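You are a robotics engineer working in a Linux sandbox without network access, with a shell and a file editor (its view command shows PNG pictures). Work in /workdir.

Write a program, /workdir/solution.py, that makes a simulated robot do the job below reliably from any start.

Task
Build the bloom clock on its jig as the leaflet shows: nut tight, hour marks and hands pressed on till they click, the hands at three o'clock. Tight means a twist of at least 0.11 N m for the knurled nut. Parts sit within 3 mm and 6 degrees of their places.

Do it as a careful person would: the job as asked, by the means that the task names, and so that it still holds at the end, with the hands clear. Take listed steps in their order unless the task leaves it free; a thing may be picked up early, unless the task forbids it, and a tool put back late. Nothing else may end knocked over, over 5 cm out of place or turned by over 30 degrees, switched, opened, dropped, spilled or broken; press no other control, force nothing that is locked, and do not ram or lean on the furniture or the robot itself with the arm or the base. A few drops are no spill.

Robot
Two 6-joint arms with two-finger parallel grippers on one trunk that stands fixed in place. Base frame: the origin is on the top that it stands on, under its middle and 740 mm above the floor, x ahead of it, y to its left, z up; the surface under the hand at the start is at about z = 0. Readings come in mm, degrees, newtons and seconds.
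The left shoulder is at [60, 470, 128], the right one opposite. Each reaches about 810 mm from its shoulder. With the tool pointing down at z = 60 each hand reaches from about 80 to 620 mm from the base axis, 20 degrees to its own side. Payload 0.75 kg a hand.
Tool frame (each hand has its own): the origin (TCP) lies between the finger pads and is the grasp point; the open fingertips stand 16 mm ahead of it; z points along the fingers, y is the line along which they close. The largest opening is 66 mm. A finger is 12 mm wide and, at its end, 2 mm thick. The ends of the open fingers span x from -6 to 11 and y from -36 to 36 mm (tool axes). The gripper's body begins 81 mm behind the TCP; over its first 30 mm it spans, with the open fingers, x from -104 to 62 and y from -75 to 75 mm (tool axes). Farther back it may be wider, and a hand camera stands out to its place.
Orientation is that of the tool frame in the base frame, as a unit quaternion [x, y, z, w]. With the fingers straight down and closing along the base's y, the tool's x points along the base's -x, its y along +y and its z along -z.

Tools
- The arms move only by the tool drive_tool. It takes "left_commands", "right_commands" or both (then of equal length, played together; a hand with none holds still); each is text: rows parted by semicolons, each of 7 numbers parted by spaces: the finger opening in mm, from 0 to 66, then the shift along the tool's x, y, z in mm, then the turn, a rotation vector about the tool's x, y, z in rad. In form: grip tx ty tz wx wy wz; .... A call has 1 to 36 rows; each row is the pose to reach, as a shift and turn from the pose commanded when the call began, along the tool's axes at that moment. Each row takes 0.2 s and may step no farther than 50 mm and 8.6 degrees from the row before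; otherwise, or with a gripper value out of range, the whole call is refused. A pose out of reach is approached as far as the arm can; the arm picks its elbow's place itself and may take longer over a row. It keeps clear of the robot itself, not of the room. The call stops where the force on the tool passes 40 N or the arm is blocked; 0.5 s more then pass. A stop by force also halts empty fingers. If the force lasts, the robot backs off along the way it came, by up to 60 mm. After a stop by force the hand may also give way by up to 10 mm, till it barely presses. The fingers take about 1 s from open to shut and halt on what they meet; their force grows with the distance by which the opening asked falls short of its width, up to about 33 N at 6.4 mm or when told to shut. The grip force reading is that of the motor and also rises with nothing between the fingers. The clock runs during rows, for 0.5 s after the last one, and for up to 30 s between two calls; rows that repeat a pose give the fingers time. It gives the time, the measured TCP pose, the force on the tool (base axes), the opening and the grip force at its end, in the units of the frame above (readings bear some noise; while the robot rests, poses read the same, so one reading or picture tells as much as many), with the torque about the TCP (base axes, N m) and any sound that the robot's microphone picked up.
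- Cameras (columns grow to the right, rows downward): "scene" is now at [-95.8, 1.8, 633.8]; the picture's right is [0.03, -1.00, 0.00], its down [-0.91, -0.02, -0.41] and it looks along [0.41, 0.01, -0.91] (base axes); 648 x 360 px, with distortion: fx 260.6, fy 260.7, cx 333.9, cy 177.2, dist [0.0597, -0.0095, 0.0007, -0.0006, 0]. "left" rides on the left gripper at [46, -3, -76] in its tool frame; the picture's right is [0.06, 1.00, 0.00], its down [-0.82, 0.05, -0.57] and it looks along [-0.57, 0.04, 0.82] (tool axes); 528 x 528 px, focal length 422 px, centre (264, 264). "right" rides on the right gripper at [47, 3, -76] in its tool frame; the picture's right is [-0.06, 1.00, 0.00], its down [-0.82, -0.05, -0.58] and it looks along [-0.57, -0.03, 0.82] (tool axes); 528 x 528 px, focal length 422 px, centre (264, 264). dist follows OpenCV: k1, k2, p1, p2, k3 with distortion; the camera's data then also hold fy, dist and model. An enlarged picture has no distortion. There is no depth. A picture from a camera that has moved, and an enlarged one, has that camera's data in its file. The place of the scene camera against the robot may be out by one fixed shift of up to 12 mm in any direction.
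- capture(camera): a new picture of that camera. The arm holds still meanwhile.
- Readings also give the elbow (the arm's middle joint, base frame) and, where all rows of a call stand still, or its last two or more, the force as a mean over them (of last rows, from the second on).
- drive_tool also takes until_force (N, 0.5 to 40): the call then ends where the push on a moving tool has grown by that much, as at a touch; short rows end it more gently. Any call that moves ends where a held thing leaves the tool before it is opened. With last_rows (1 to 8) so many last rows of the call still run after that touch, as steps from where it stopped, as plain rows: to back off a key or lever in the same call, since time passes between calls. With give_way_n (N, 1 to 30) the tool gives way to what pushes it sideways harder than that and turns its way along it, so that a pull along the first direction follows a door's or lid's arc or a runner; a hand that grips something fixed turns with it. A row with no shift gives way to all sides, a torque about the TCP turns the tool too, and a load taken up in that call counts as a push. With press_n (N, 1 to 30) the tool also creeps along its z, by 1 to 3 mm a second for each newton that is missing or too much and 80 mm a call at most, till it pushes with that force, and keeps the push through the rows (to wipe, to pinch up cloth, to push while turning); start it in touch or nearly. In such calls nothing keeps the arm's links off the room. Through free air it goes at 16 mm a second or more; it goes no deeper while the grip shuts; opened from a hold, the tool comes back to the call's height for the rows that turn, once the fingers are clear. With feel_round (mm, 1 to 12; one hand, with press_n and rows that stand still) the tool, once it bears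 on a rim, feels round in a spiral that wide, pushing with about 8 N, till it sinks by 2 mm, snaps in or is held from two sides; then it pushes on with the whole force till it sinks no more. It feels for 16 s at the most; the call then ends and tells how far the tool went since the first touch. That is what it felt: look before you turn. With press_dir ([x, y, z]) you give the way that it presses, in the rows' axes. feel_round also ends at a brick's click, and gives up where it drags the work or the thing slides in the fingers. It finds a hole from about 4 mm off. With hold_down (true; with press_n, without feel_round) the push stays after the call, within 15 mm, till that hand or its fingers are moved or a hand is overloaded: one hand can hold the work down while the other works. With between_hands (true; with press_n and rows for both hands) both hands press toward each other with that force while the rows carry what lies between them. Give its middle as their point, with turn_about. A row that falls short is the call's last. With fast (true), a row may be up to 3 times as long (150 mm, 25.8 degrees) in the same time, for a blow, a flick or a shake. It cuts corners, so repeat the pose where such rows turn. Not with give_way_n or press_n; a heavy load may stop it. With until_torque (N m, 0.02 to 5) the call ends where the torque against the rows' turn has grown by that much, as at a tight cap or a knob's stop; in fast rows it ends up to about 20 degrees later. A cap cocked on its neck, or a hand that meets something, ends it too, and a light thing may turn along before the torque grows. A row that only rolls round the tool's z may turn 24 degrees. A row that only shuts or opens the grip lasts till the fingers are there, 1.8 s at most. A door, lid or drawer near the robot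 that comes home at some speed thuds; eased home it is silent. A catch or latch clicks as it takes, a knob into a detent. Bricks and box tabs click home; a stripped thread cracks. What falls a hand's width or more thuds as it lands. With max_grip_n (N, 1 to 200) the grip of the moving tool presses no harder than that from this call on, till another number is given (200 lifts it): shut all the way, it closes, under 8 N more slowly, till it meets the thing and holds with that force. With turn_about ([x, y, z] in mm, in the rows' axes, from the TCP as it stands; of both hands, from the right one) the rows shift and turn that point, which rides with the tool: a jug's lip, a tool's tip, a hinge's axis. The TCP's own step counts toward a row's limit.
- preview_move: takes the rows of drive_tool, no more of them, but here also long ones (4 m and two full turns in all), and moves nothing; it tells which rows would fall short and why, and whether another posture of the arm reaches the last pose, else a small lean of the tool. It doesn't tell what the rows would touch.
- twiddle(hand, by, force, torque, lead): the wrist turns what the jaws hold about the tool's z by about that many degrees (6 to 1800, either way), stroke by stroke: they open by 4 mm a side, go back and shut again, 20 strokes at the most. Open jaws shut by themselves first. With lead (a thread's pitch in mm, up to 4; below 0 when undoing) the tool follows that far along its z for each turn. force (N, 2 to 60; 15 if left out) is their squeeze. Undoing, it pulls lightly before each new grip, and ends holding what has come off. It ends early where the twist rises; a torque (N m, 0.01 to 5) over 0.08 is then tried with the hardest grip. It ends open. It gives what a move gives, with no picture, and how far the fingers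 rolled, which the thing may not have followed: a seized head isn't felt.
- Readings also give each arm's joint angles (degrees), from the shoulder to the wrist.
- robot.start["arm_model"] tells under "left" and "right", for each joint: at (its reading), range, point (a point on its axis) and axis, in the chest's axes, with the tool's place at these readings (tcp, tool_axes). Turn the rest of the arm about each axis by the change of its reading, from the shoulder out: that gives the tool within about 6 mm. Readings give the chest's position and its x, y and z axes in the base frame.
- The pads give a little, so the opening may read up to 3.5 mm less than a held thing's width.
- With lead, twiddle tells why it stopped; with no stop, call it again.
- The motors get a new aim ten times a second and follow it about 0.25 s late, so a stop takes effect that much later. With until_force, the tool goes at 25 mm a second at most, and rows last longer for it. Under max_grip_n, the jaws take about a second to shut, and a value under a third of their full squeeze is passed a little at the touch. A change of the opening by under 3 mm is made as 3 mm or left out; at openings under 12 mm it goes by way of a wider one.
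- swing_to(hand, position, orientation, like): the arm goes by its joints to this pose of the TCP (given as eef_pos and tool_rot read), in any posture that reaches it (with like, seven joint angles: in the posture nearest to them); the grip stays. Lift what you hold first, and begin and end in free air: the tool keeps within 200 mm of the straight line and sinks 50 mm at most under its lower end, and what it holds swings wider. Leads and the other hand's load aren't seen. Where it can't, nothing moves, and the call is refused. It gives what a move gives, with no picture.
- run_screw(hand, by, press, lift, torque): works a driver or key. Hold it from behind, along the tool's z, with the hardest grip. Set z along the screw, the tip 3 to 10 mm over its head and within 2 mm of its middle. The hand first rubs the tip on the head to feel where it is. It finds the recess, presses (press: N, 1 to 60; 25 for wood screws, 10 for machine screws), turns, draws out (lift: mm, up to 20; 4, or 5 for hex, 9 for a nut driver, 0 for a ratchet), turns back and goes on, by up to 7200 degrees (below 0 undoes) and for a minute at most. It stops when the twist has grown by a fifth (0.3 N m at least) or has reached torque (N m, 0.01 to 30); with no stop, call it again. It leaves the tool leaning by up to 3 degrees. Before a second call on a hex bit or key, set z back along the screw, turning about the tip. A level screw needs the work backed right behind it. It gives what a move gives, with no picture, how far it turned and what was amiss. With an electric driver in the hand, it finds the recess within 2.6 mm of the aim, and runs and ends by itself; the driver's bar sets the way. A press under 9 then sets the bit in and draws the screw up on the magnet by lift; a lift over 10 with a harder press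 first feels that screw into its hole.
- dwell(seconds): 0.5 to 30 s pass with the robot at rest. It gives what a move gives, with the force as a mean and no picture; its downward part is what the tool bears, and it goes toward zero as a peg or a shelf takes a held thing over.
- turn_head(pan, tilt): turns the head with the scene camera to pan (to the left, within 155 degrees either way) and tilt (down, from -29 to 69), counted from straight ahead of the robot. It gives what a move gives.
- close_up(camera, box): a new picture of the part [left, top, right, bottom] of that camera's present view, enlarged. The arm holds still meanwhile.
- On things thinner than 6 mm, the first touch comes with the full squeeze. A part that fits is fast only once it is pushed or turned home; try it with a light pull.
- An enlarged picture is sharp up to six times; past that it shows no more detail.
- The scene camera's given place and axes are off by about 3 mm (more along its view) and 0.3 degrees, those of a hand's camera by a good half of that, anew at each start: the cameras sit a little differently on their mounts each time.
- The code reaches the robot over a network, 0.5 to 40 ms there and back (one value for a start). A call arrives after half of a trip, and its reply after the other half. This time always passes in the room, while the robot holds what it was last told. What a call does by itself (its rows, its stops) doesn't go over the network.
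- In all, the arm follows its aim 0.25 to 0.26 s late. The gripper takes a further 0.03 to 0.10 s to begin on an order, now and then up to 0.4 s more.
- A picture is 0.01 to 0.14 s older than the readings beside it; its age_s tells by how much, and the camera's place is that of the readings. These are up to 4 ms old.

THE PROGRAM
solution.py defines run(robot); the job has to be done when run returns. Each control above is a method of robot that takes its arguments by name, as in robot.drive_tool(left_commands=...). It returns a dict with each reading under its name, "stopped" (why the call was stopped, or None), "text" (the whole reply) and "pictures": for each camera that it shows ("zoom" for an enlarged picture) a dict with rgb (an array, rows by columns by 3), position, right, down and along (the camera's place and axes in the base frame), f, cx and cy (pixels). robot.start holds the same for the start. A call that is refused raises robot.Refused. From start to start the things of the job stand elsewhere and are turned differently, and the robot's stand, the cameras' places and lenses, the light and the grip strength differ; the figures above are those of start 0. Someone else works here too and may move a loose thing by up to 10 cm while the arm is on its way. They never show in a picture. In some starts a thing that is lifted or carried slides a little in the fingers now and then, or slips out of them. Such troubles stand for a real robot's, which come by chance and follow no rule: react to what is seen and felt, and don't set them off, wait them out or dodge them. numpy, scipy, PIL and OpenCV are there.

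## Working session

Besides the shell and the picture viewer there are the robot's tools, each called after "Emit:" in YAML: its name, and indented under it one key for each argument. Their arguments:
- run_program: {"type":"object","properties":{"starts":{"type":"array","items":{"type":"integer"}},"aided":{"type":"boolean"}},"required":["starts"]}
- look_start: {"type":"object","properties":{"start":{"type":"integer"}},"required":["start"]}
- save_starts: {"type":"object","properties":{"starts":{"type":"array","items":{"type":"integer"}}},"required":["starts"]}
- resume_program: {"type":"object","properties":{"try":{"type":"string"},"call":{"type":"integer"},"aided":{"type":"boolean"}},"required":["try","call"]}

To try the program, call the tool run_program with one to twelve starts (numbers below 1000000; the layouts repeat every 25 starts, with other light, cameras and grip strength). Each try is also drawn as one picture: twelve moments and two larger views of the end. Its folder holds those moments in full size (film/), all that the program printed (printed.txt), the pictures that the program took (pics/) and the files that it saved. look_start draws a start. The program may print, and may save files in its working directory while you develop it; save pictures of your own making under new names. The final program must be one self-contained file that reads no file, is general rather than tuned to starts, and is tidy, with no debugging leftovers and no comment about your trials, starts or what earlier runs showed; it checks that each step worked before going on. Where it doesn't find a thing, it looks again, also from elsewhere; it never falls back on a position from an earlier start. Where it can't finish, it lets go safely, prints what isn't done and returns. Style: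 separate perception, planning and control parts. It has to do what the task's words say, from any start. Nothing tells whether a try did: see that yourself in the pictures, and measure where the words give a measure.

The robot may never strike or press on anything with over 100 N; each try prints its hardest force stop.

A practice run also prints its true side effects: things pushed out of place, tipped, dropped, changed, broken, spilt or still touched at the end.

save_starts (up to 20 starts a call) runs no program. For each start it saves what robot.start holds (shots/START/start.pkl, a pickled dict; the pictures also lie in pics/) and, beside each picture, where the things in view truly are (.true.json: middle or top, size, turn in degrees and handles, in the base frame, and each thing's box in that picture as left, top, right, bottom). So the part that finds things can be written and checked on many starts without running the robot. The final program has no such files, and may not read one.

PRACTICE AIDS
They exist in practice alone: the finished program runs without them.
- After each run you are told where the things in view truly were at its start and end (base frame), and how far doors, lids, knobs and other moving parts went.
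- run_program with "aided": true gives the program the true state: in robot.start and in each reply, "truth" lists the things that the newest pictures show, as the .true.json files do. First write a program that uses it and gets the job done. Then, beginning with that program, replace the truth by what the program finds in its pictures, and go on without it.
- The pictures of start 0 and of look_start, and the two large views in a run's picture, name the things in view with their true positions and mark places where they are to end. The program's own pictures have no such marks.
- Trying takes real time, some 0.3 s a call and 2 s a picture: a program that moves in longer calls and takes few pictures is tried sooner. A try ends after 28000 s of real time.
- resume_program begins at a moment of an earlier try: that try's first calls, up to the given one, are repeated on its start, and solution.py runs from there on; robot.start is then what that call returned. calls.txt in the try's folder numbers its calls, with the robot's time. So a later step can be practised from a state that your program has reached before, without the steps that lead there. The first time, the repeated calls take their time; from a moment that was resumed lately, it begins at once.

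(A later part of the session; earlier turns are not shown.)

View /workdir/tmp/a.png

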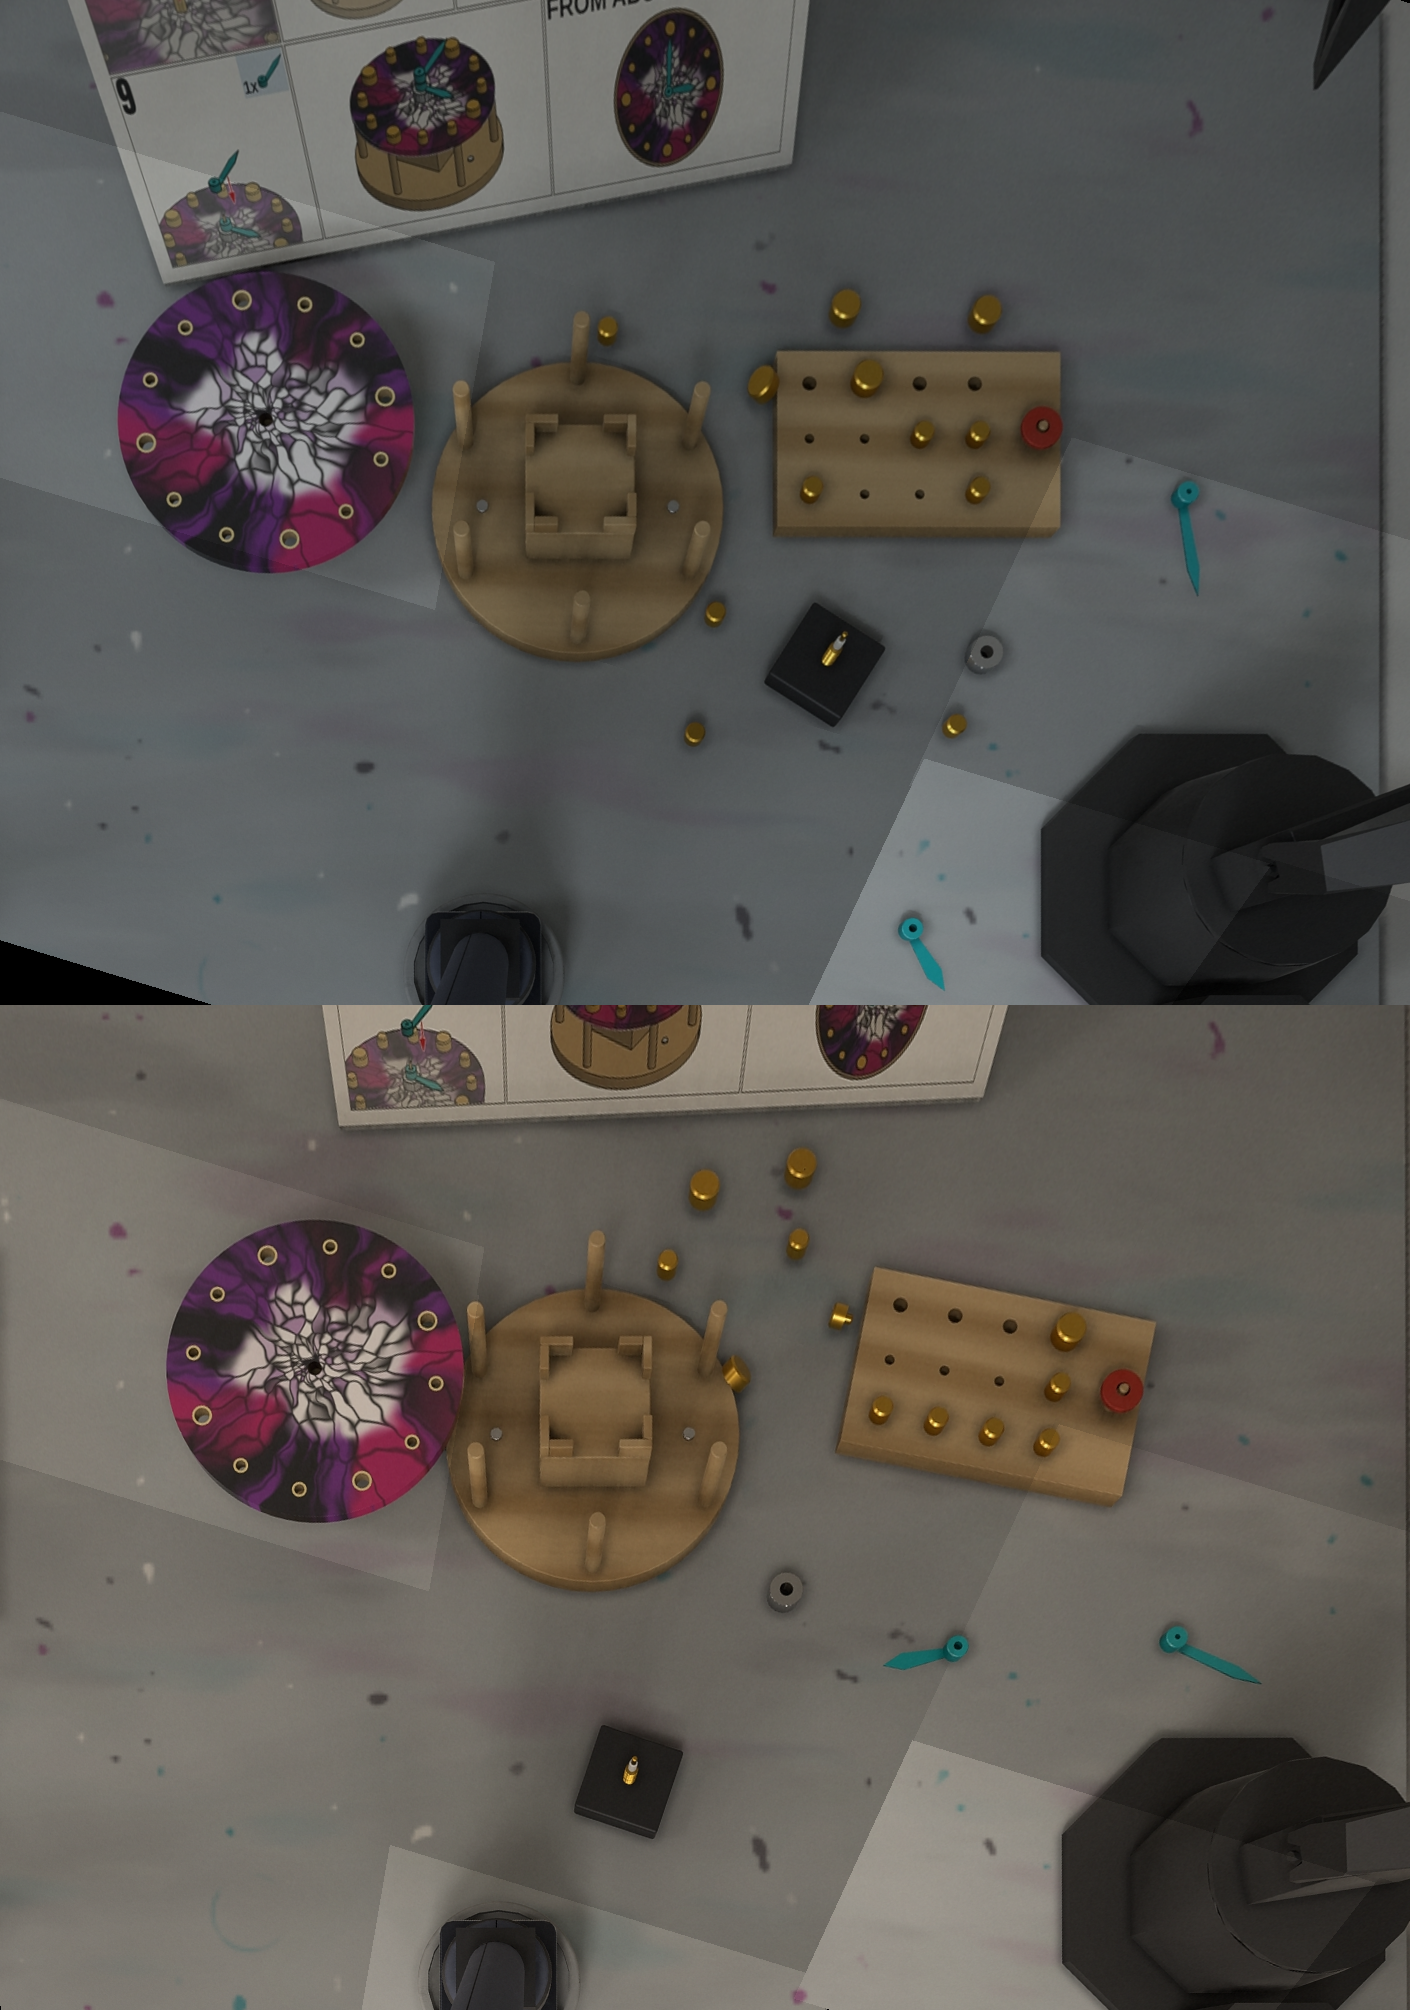

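View /workdir/tmp/b.png

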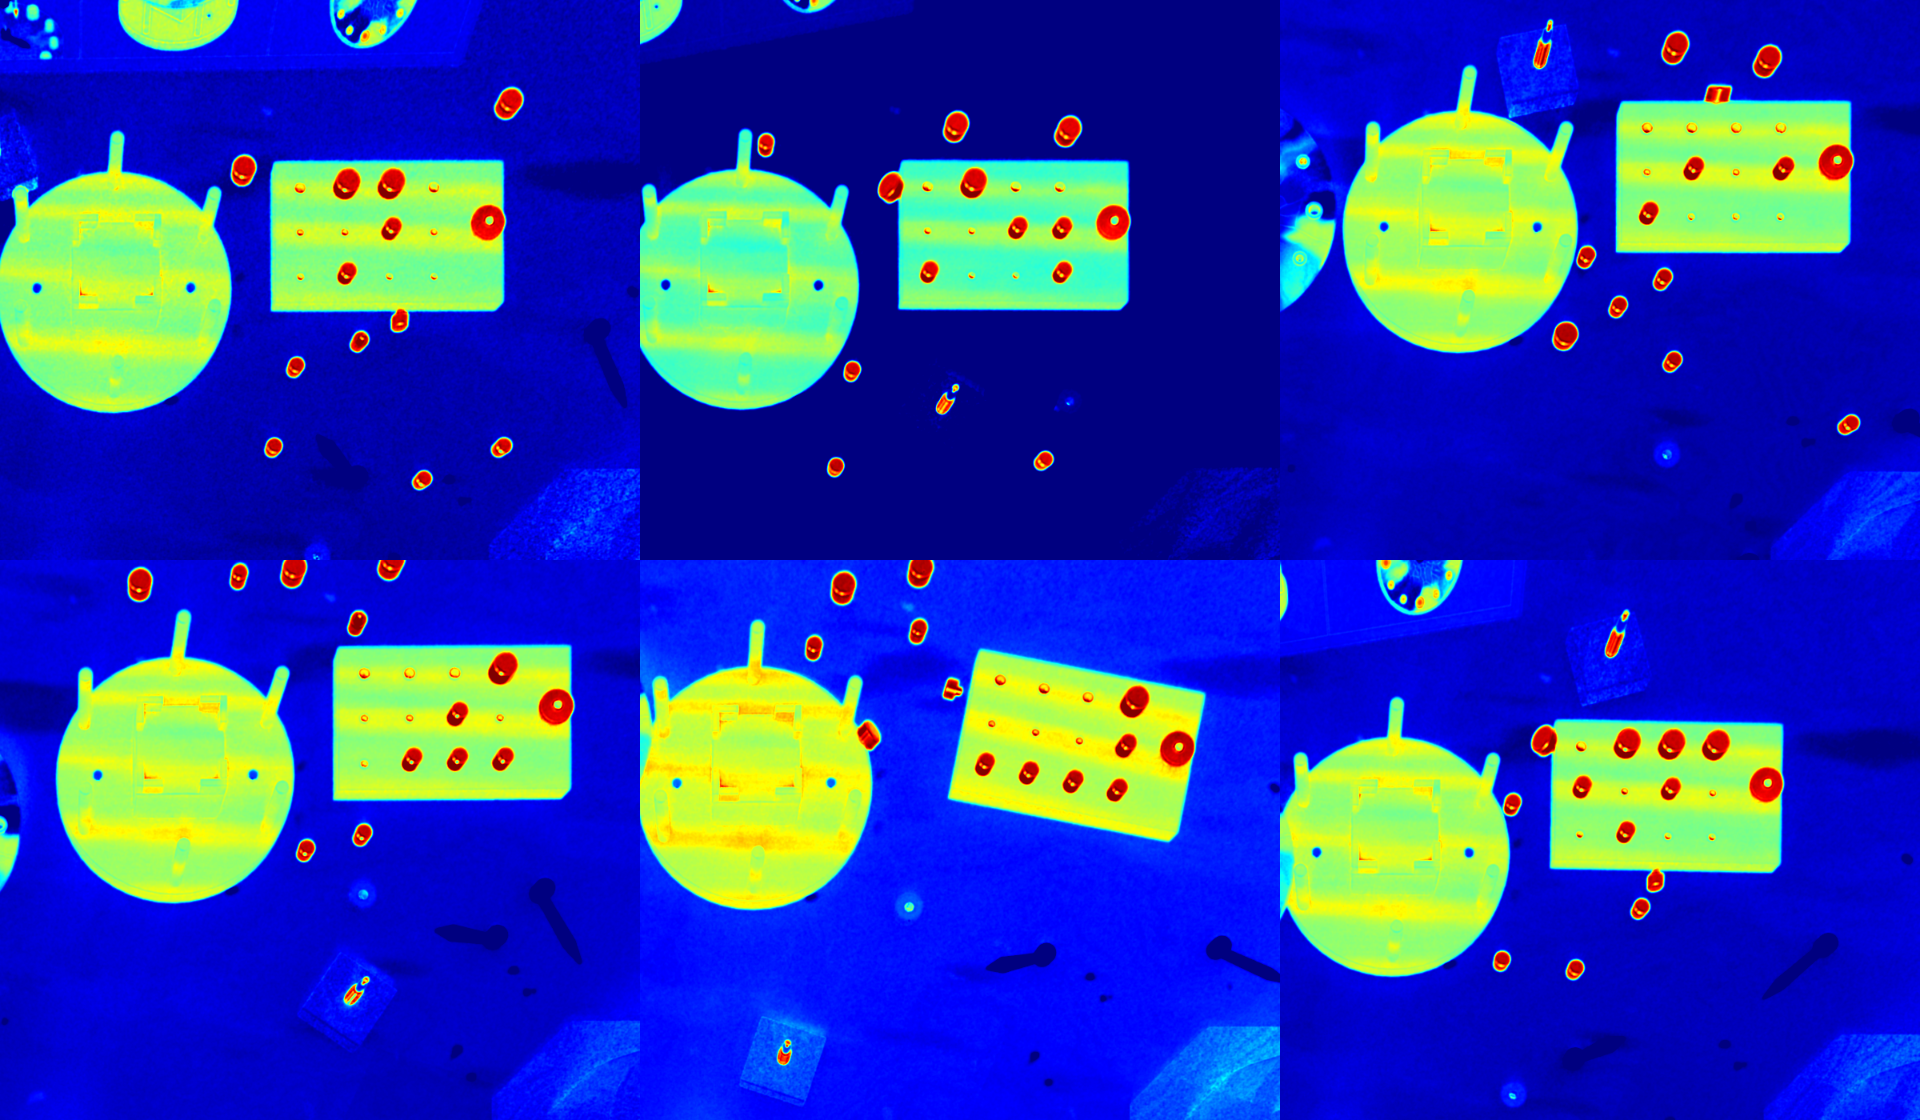

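```bash
cd /workdir; ls -la . src exp; wc -l src/*.py
```

```text
.:
total 84
drwxr-xr-x 10 agent agent  4096 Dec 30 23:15 .
drwxr-xr-x 22 root  root   4096 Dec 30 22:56 ..
drwxr-xr-x  2 agent agent  4096 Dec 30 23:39 __pycache__
-rwxr-xr-x  1 agent agent   155 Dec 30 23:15 build.sh
drwxr-xr-x  2 agent agent  4096 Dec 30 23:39 exp
drwxr-xr-x  2 agent agent  4096 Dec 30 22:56 pics
drwxr-xr-x 28 agent agent  4096 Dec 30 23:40 runs
-rwxr-xr-x  1 agent agent   729 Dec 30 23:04 sheet.py
drwxr-xr-x 22 agent agent  4096 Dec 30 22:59 shots
-rw-r--r--  1 agent agent 29204 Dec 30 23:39 solution.py
drwxr-xr-x  2 agent agent  4096 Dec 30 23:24 src
drwxr-xr-x  3 agent agent  4096 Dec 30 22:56 start0
drwxr-xr-x  2 agent agent  4096 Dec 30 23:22 tmp

exp:
total 68
drwxr-xr-x  2 agent agent 4096 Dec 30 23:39 .
drwxr-xr-x 10 agent agent 4096 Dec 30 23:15 ..
-rw-r--r--  1 agent agent 2725 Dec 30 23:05 base.py
-rw-r--r--  1 agent agent 2575 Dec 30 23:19 calib.py
-rw-r--r--  1 agent agent 2401 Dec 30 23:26 dev.py
-rw-r--r--  1 agent agent 1238 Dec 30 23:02 e1.py
-rw-r--r--  1 agent agent 1184 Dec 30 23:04 e2.py
-rw-r--r--  1 agent agent 1044 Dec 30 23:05 e3.py
-rw-r--r--  1 agent agent 1535 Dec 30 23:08 e4.py
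-rw-r--r--  1 agent agent 1670 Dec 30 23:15 e5.py
-rw-r--r--  1 agent agent 1338 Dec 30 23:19 e6.py
-rw-r--r--  1 agent agent 1061 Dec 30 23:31 e7.py
-rw-r--r--  1 agent agent  852 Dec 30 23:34 e8.py
-rw-r--r--  1 agent agent  700 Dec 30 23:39 e9.py
-rw-r--r--  1 agent agent 2323 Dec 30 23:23 fitcal.py
-rw-r--r--  1 agent agent 2244 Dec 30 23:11 rings.py
-rw-r--r--  1 agent agent 1354 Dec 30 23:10 vis.py

src:
total 64
drwxr-xr-x  2 agent agent 4096 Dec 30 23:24 .
drwxr-xr-x 10 agent agent 4096 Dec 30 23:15 ..
-rw-r--r--  1 agent agent  354 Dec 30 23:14 a_head.py
-rw-r--r--  1 agent agent 1160 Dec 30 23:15 b_dims.py
-rw-r--r--  1 agent agent 5112 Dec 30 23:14 c_geometry.py
-rw-r--r--  1 agent agent 5743 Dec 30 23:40 d_view.py
-rw-r--r--  1 agent agent 4336 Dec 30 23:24 d_zedges.py
-rw-r--r--  1 agent agent 4573 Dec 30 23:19 e_face.py
-rw-r--r--  1 agent agent 4123 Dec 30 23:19 j_calibration.py
-rw-r--r--  1 agent agent 2392 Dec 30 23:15 m_arm.py
-rw-r--r--  1 agent agent 1749 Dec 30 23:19 n_cameras.py
   10 src/a_head.py
   24 src/b_dims.py
  144 src/c_geometry.py
  121 src/d_view.py
   80 src/d_zedges.py
   88 src/e_face.py
   77 src/j_calibration.py
   58 src/m_arm.py
   37 src/n_cameras.py
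  639 total
```

```bash
cd /workdir; cat src/a_head.py src/b_dims.py src/c_geometry.py src/d_view.py
```

```text
"""Builds the bloom clock on its jig.

Lengths are in mm, angles in degrees, forces in N. Poses are 4 x 4 matrices in the base frame.
The parts of this file: dimensions, geometry, perception, calibration, planning, control, the job.
"""
import cv2
import numpy as np
from scipy.optimize import least_squares
from scipy.spatial.transform import Rotation

# ======================================================================================
# Dimensions of the robot and of the kit
# ======================================================================================

SHOULDER = {"left": np.array([60.0, 470.0, 128.0]), "right": np.array([60.0, -470.0, 128.0])}
JOINT_SENSE = {"left": np.array([-1, 1, 1, -1, 1, -1]), "right": np.ones(6)}
UPPER_ARM = np.array([59.55, 0.0, 300.0])
FOREARM = 300.0
WRIST_TO_TCP = 200.0
JOINT_LOW = np.array([-175, -104, 2, -175, -105, -175])
JOINT_HIGH = np.array([175, 70, 178, 175, 126, 175])
WIDE_OPEN = 66.0

FACE_RADIUS = 90.0
FACE_THICKNESS = 6.0
FACE_REST_TOP = 45.0
# The face's frame lies in its painted side, with x toward twelve o'clock.
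HOUR_HOLES = np.array([[74 * np.cos(hour * np.pi / 6), -74 * np.sin(hour * np.pi / 6), 0] for hour in range(12)])
RING_RADII = {"large": (4.4, 6.0), "small": (2.9, 4.5)}
HOUR_SIZE = ["small" if hour % 3 else "large" for hour in range(12)]

# How pink the painting is near the rim, every half hour from twelve on, as on the leaflet.
PINKNESS = np.array([0, 0, 1, 1, 1, 1, 1, 8, 3, 3, 7, 9, 7, 0, 1, 0, 2, 4, 6, 3, 0, 1, 0, 0])


# ======================================================================================
# Geometry and arm kinematics
# ======================================================================================

UP = np.array([0.0, 0.0, 1.0])
TOOL_DOWN = np.diag([-1.0, 1.0, -1.0])


class Trouble(Exception):
    """A step did not work out."""


def rot_x(degrees):
    c, s = np.cos(np.radians(degrees)), np.sin(np.radians(degrees))
    return np.array([[1, 0, 0], [0, c, -s], [0, s, c]])


def rot_y(degrees):
    c, s = np.cos(np.radians(degrees)), np.sin(np.radians(degrees))
    return np.array([[c, 0, s], [0, 1, 0], [-s, 0, c]])


def rot_z(degrees):
    c, s = np.cos(np.radians(degrees)), np.sin(np.radians(degrees))
    return np.array([[c, -s, 0], [s, c, 0], [0, 0, 1]])


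def pose(position=(0, 0, 0), rotation=None):
    matrix = np.eye(4)
    matrix[:3, 3] = position
    if rotation is not None:
        matrix[:3, :3] = rotation
    return matrix


def inverse(frame):
    return pose(-frame[:3, 3] @ frame[:3, :3], frame[:3, :3].T)


def apply(frame, points):
    return np.asarray(points, float) @ frame[:3, :3].T + frame[:3, 3]


def shifted(frame, shift):
    return pose(frame[:3, 3] + shift, frame[:3, :3])


def nudge(vector):
    """The pose given by three shifts and a rotation vector in degrees."""
    return pose(vector[:3], cv2.Rodrigues(np.radians(np.asarray(vector[3:], float)))[0])


def turn_vector(rotation):
    return np.degrees(Rotation.from_matrix(rotation).as_rotvec())


def unit(vector):
    return vector / np.maximum(np.linalg.norm(vector, axis=-1, keepdims=True), 1e-9)


def wrap(degrees, period=360.0):
    return (degrees + period / 2) % period - period / 2


def heading(vector):
    return np.degrees(np.arctan2(vector[1], vector[0]))


def angle_between(a, b):
    return np.degrees(np.arccos(np.clip(unit(np.asarray(a, float)) @ unit(np.asarray(b, float)), -1, 1)))


def swing_onto(a, b):
    """The least rotation that takes direction a to direction b."""
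    return nudge(np.r_[0, 0, 0, unit(np.cross(a, b)) * angle_between(a, b)])[:3, :3]


def flat_distance(a, b):
    return float(np.hypot(a[0] - b[0], a[1] - b[1]))


def circle(radius, height=0.0, count=48):
    angles = np.arange(count) * 2 * np.pi / count
    return np.c_[radius * np.cos(angles), radius * np.sin(angles), np.full(count, height)]


def blend(start, end, share):
    """The pose that lies this share of the straight way from start to end."""
    turn = turn_vector(start[:3, :3].T @ end[:3, :3])
    return shifted(start @ nudge(np.r_[0, 0, 0, turn * share]), (end[:3, 3] - start[:3, 3]) * share)


def arm_chain(side, joints):
    """Elbow, wrist and tool pose for six joint angles."""
    waist = rot_z(joints[0])
    elbow = SHOULDER[side] + waist @ rot_y(joints[1]) @ UPPER_ARM
    forearm = waist @ rot_y(joints[1] + joints[2])
    wrist = elbow + FOREARM * forearm[:, 2]
    tool = forearm @ rot_z(joints[3]) @ rot_y(joints[4]) @ rot_z(joints[5])
    return elbow, wrist, pose(wrist + WRIST_TO_TCP * tool[:, 2], tool)


def tool_pose(side, joints):
    return arm_chain(side, joints)[2]


def joint_solutions(side, tool):
    """Both wrist postures that reach a tool pose; none if it is too far away."""
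    wrist = tool[:3, 3] - WRIST_TO_TCP * tool[:3, 2] - SHOULDER[side]
    upper, span = np.linalg.norm(UPPER_ARM), np.linalg.norm(wrist)
    if not abs(upper - FOREARM) < span < upper + FOREARM:
        return []
    crank = np.degrees(np.arctan2(UPPER_ARM[0], UPPER_ARM[2]))
    at_shoulder = np.degrees(np.arccos((upper ** 2 + span ** 2 - FOREARM ** 2) / (2 * upper * span)))
    at_elbow = np.degrees(np.arccos((upper ** 2 + FOREARM ** 2 - span ** 2) / (2 * upper * FOREARM)))
    arm = [heading(wrist), angle_between(wrist, UP) - at_shoulder - crank, 180 - at_elbow + crank]
    hand = (rot_z(arm[0]) @ rot_y(arm[1] + arm[2])).T @ tool[:3, :3]
    roll, pitch, spin = heading(hand[:, 2]), angle_between(hand[:, 2], UP), heading([-hand[2, 0], hand[2, 1]])
    return [np.array(arm + [roll, pitch, spin]), np.array(arm + [wrap(roll + 180), -pitch, wrap(spin + 180)])]


def nearest_joints(side, tool, like):
    """The joint angles for a tool pose that continue the posture `like`."""
    options = [like + wrap(joints - like) for joints in joint_solutions(side, tool)]
    if not options:
        raise Trouble("a pose is out of reach")
    return min(options, key=lambda joints: np.abs(joints - like).sum())


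def joint_axes(side, joints):
    """A point on each joint's axis, and each axis."""
    elbow, wrist, tool = arm_chain(side, joints)
    across = rot_z(joints[0])[:, 1]
    forearm = rot_z(joints[0]) @ rot_y(joints[1] + joints[2]) @ rot_z(joints[3])
    points = np.array([SHOULDER[side], SHOULDER[side], elbow, wrist, wrist, wrist])
    return points, np.array([UP, across, across, forearm[:, 2], forearm[:, 1], tool[:3, 2]])


def joint_torques(side, joints, point, force):
    """What a force at a point of the hand does to each joint, in N m."""
    points, axes = joint_axes(side, joints)
    return (np.cross(point - points, force) * axes).sum(1) / 1000


# ======================================================================================
# Perception: pictures
# ======================================================================================

def stated_frame(picture):
    """The camera pose that comes with a picture."""
    axes = np.c_[picture["right"], picture["down"], picture["along"]]
    return pose(picture["position"], Rotation.from_matrix(axes).as_matrix())


class View:
    """A picture together with the pose of its camera."""

    def __init__(self, picture, frame):
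        self.rgb = np.asarray(picture["rgb"], np.float32)
        self.size = np.array(self.rgb.shape[1::-1])
        self.focal = np.array([picture["f"], picture.get("fy", picture["f"])], float)
        self.centre = np.array([picture["cx"], picture["cy"]], float)
        self.lens = picture.get("dist")
        self.stated = stated_frame(picture)
        self.frame = frame
        self.covers = []

    @property
    def eye(self):
        return self.frame[:3, 3]

    def depth(self, points):
        return (np.asarray(points, float) - self.eye) @ self.frame[:3, 2]

    def scale(self, point):
        """Pixels per mm at a point."""
        return self.focal[0] / max(self.depth(point), 1.0)

    def project(self, points):
        local = (np.asarray(points, float) - self.eye) @ self.frame[:3, :3]
        flat = local[..., :2] / np.maximum(local[..., 2:], 1.0)
        if self.lens is not None:
            square = np.minimum((flat ** 2).sum(-1, keepdims=True), 4.0)
            flat = flat * (1 + self.lens[0] * square + self.lens[1] * square ** 2)
        return flat * self.focal + self.centre

    def shows(self, pixels, margin=0.0):
        return np.all((pixels > margin) & (pixels < self.size - margin), axis=-1)

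    def hidden(self, points):
        """Which points lie behind or next to the outline of a finger or of another thing known to be in the way."""
        pixels, result = self.project(points), np.zeros(len(points), bool)
        for corners in self.covers:
            hull = cv2.convexHull(self.project(corners).astype(np.float32))[:, 0]
            sides = np.roll(hull, -1, 0) - hull
            result |= np.all(((pixels[:, None] - hull) * sides[:, ::-1] * [-1, 1]).sum(2) > 0, axis=1)
        return result

    def ray(self, pixels):
        flat = (np.asarray(pixels, float) - self.centre) / self.focal
        return unit(np.concatenate([flat, np.ones_like(flat[..., :1])], -1)) @ self.frame[:3, :3].T

    def on_plane(self, pixels, height):
        ray = self.ray(pixels)
        return self.eye + ray * (height - self.eye[2]) / ray[..., 2:]

    def sample(self, image, pixels, border=cv2.BORDER_REPLICATE):
        """Values of an image at a two-dimensional array of pixels."""
        pixels = np.clip(pixels - 0.5, -1e4, 1e4).astype(np.float32)
        return cv2.remap(image, pixels[..., 0], pixels[..., 1], cv2.INTER_LINEAR, borderMode=border)

    def flatten(self, image, frame, half, per_mm):
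        """An image as it lies in the xy plane of a frame: rows along x, columns along y."""
        steps = np.arange(-round(half * per_mm), round(half * per_mm) + 1) / per_mm
        x, y = np.meshgrid(steps, steps, indexing="ij")
        shrink = self.scale(frame[:3, 3]) / per_mm
        if shrink > 1.5:
            image = cv2.GaussianBlur(image, (0, 0), 0.4 * shrink)
        return self.sample(image, self.project(apply(frame, np.stack([x, y, 0 * x], -1))), cv2.BORDER_CONSTANT)

    def channel(self, red, green, blue):
        return self.rgb @ np.array([red, green, blue], np.float32)


def peak(scores):
    """Where an array is highest, counted from its middle to a part of a cell, and how high."""
    row, column = np.unravel_index(np.argmax(scores), scores.shape)
    place = np.array([row, column], float)
    for axis, line, index in ((0, scores[:, column], row), (1, scores[row], column)):
        if 0 < index < len(line) - 1:
            before, at, after = line[index - 1:index + 2]
            place[axis] += 0.5 * (before - after) / min(before - 2 * at + after, -1e-9)
    return place - (np.array(scores.shape) - 1) / 2, float(scores[row, column])


def ring_kernel(inner, outer, surround, per_mm):
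    """Responds to a ring that is brighter than the band round it."""
    steps = np.arange(-int((outer + surround + 1) * per_mm), int((outer + surround + 1) * per_mm) + 1) / per_mm
    radius = np.hypot(*np.meshgrid(steps, steps))

    def band(low, high):
        weight = np.clip((radius - low) * per_mm + 0.5, 0, 1) * np.clip((high - radius) * per_mm + 0.5, 0, 1)
        return weight / weight.sum()

    return (band(inner, outer) - band(outer, outer + surround)).astype(np.float32)



def overhead(views, low, high, per_mm):
    """Joins pictures from one place into one that looks straight down on a part of the table, x upward."""
    eye, size = views[0].eye, ((np.asarray(high) - low) * per_mm).astype(int)
    picture = {"position": eye, "right": [0, -1, 0], "down": [-1, 0, 0], "along": -UP, "f": per_mm * eye[2],
               "cx": (high[1] - eye[1]) * per_mm, "cy": (high[0] - eye[0]) * per_mm, "rgb": np.zeros((*size, 3))}
    joined = View(picture, stated_frame(picture))

    def to_pixels(view):
        lens = [[view.focal[0], 0, view.centre[0] - 0.5], [0, view.focal[1], view.centre[1] - 0.5], [0, 0, 1]]
        return lens @ view.frame[:3, :3].T

    for view in views:
        warp, shape = to_pixels(joined) @ np.linalg.inv(to_pixels(view)), tuple(size[::-1].tolist())
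        inside = cv2.warpPerspective(np.pad(np.ones(view.size[::-1] - 8, np.uint8), 4), warp, shape, flags=cv2.INTER_NEAREST)
        joined.rgb[inside > 0] = cv2.warpPerspective(view.rgb, warp, shape)[inside > 0]
    return joined
```

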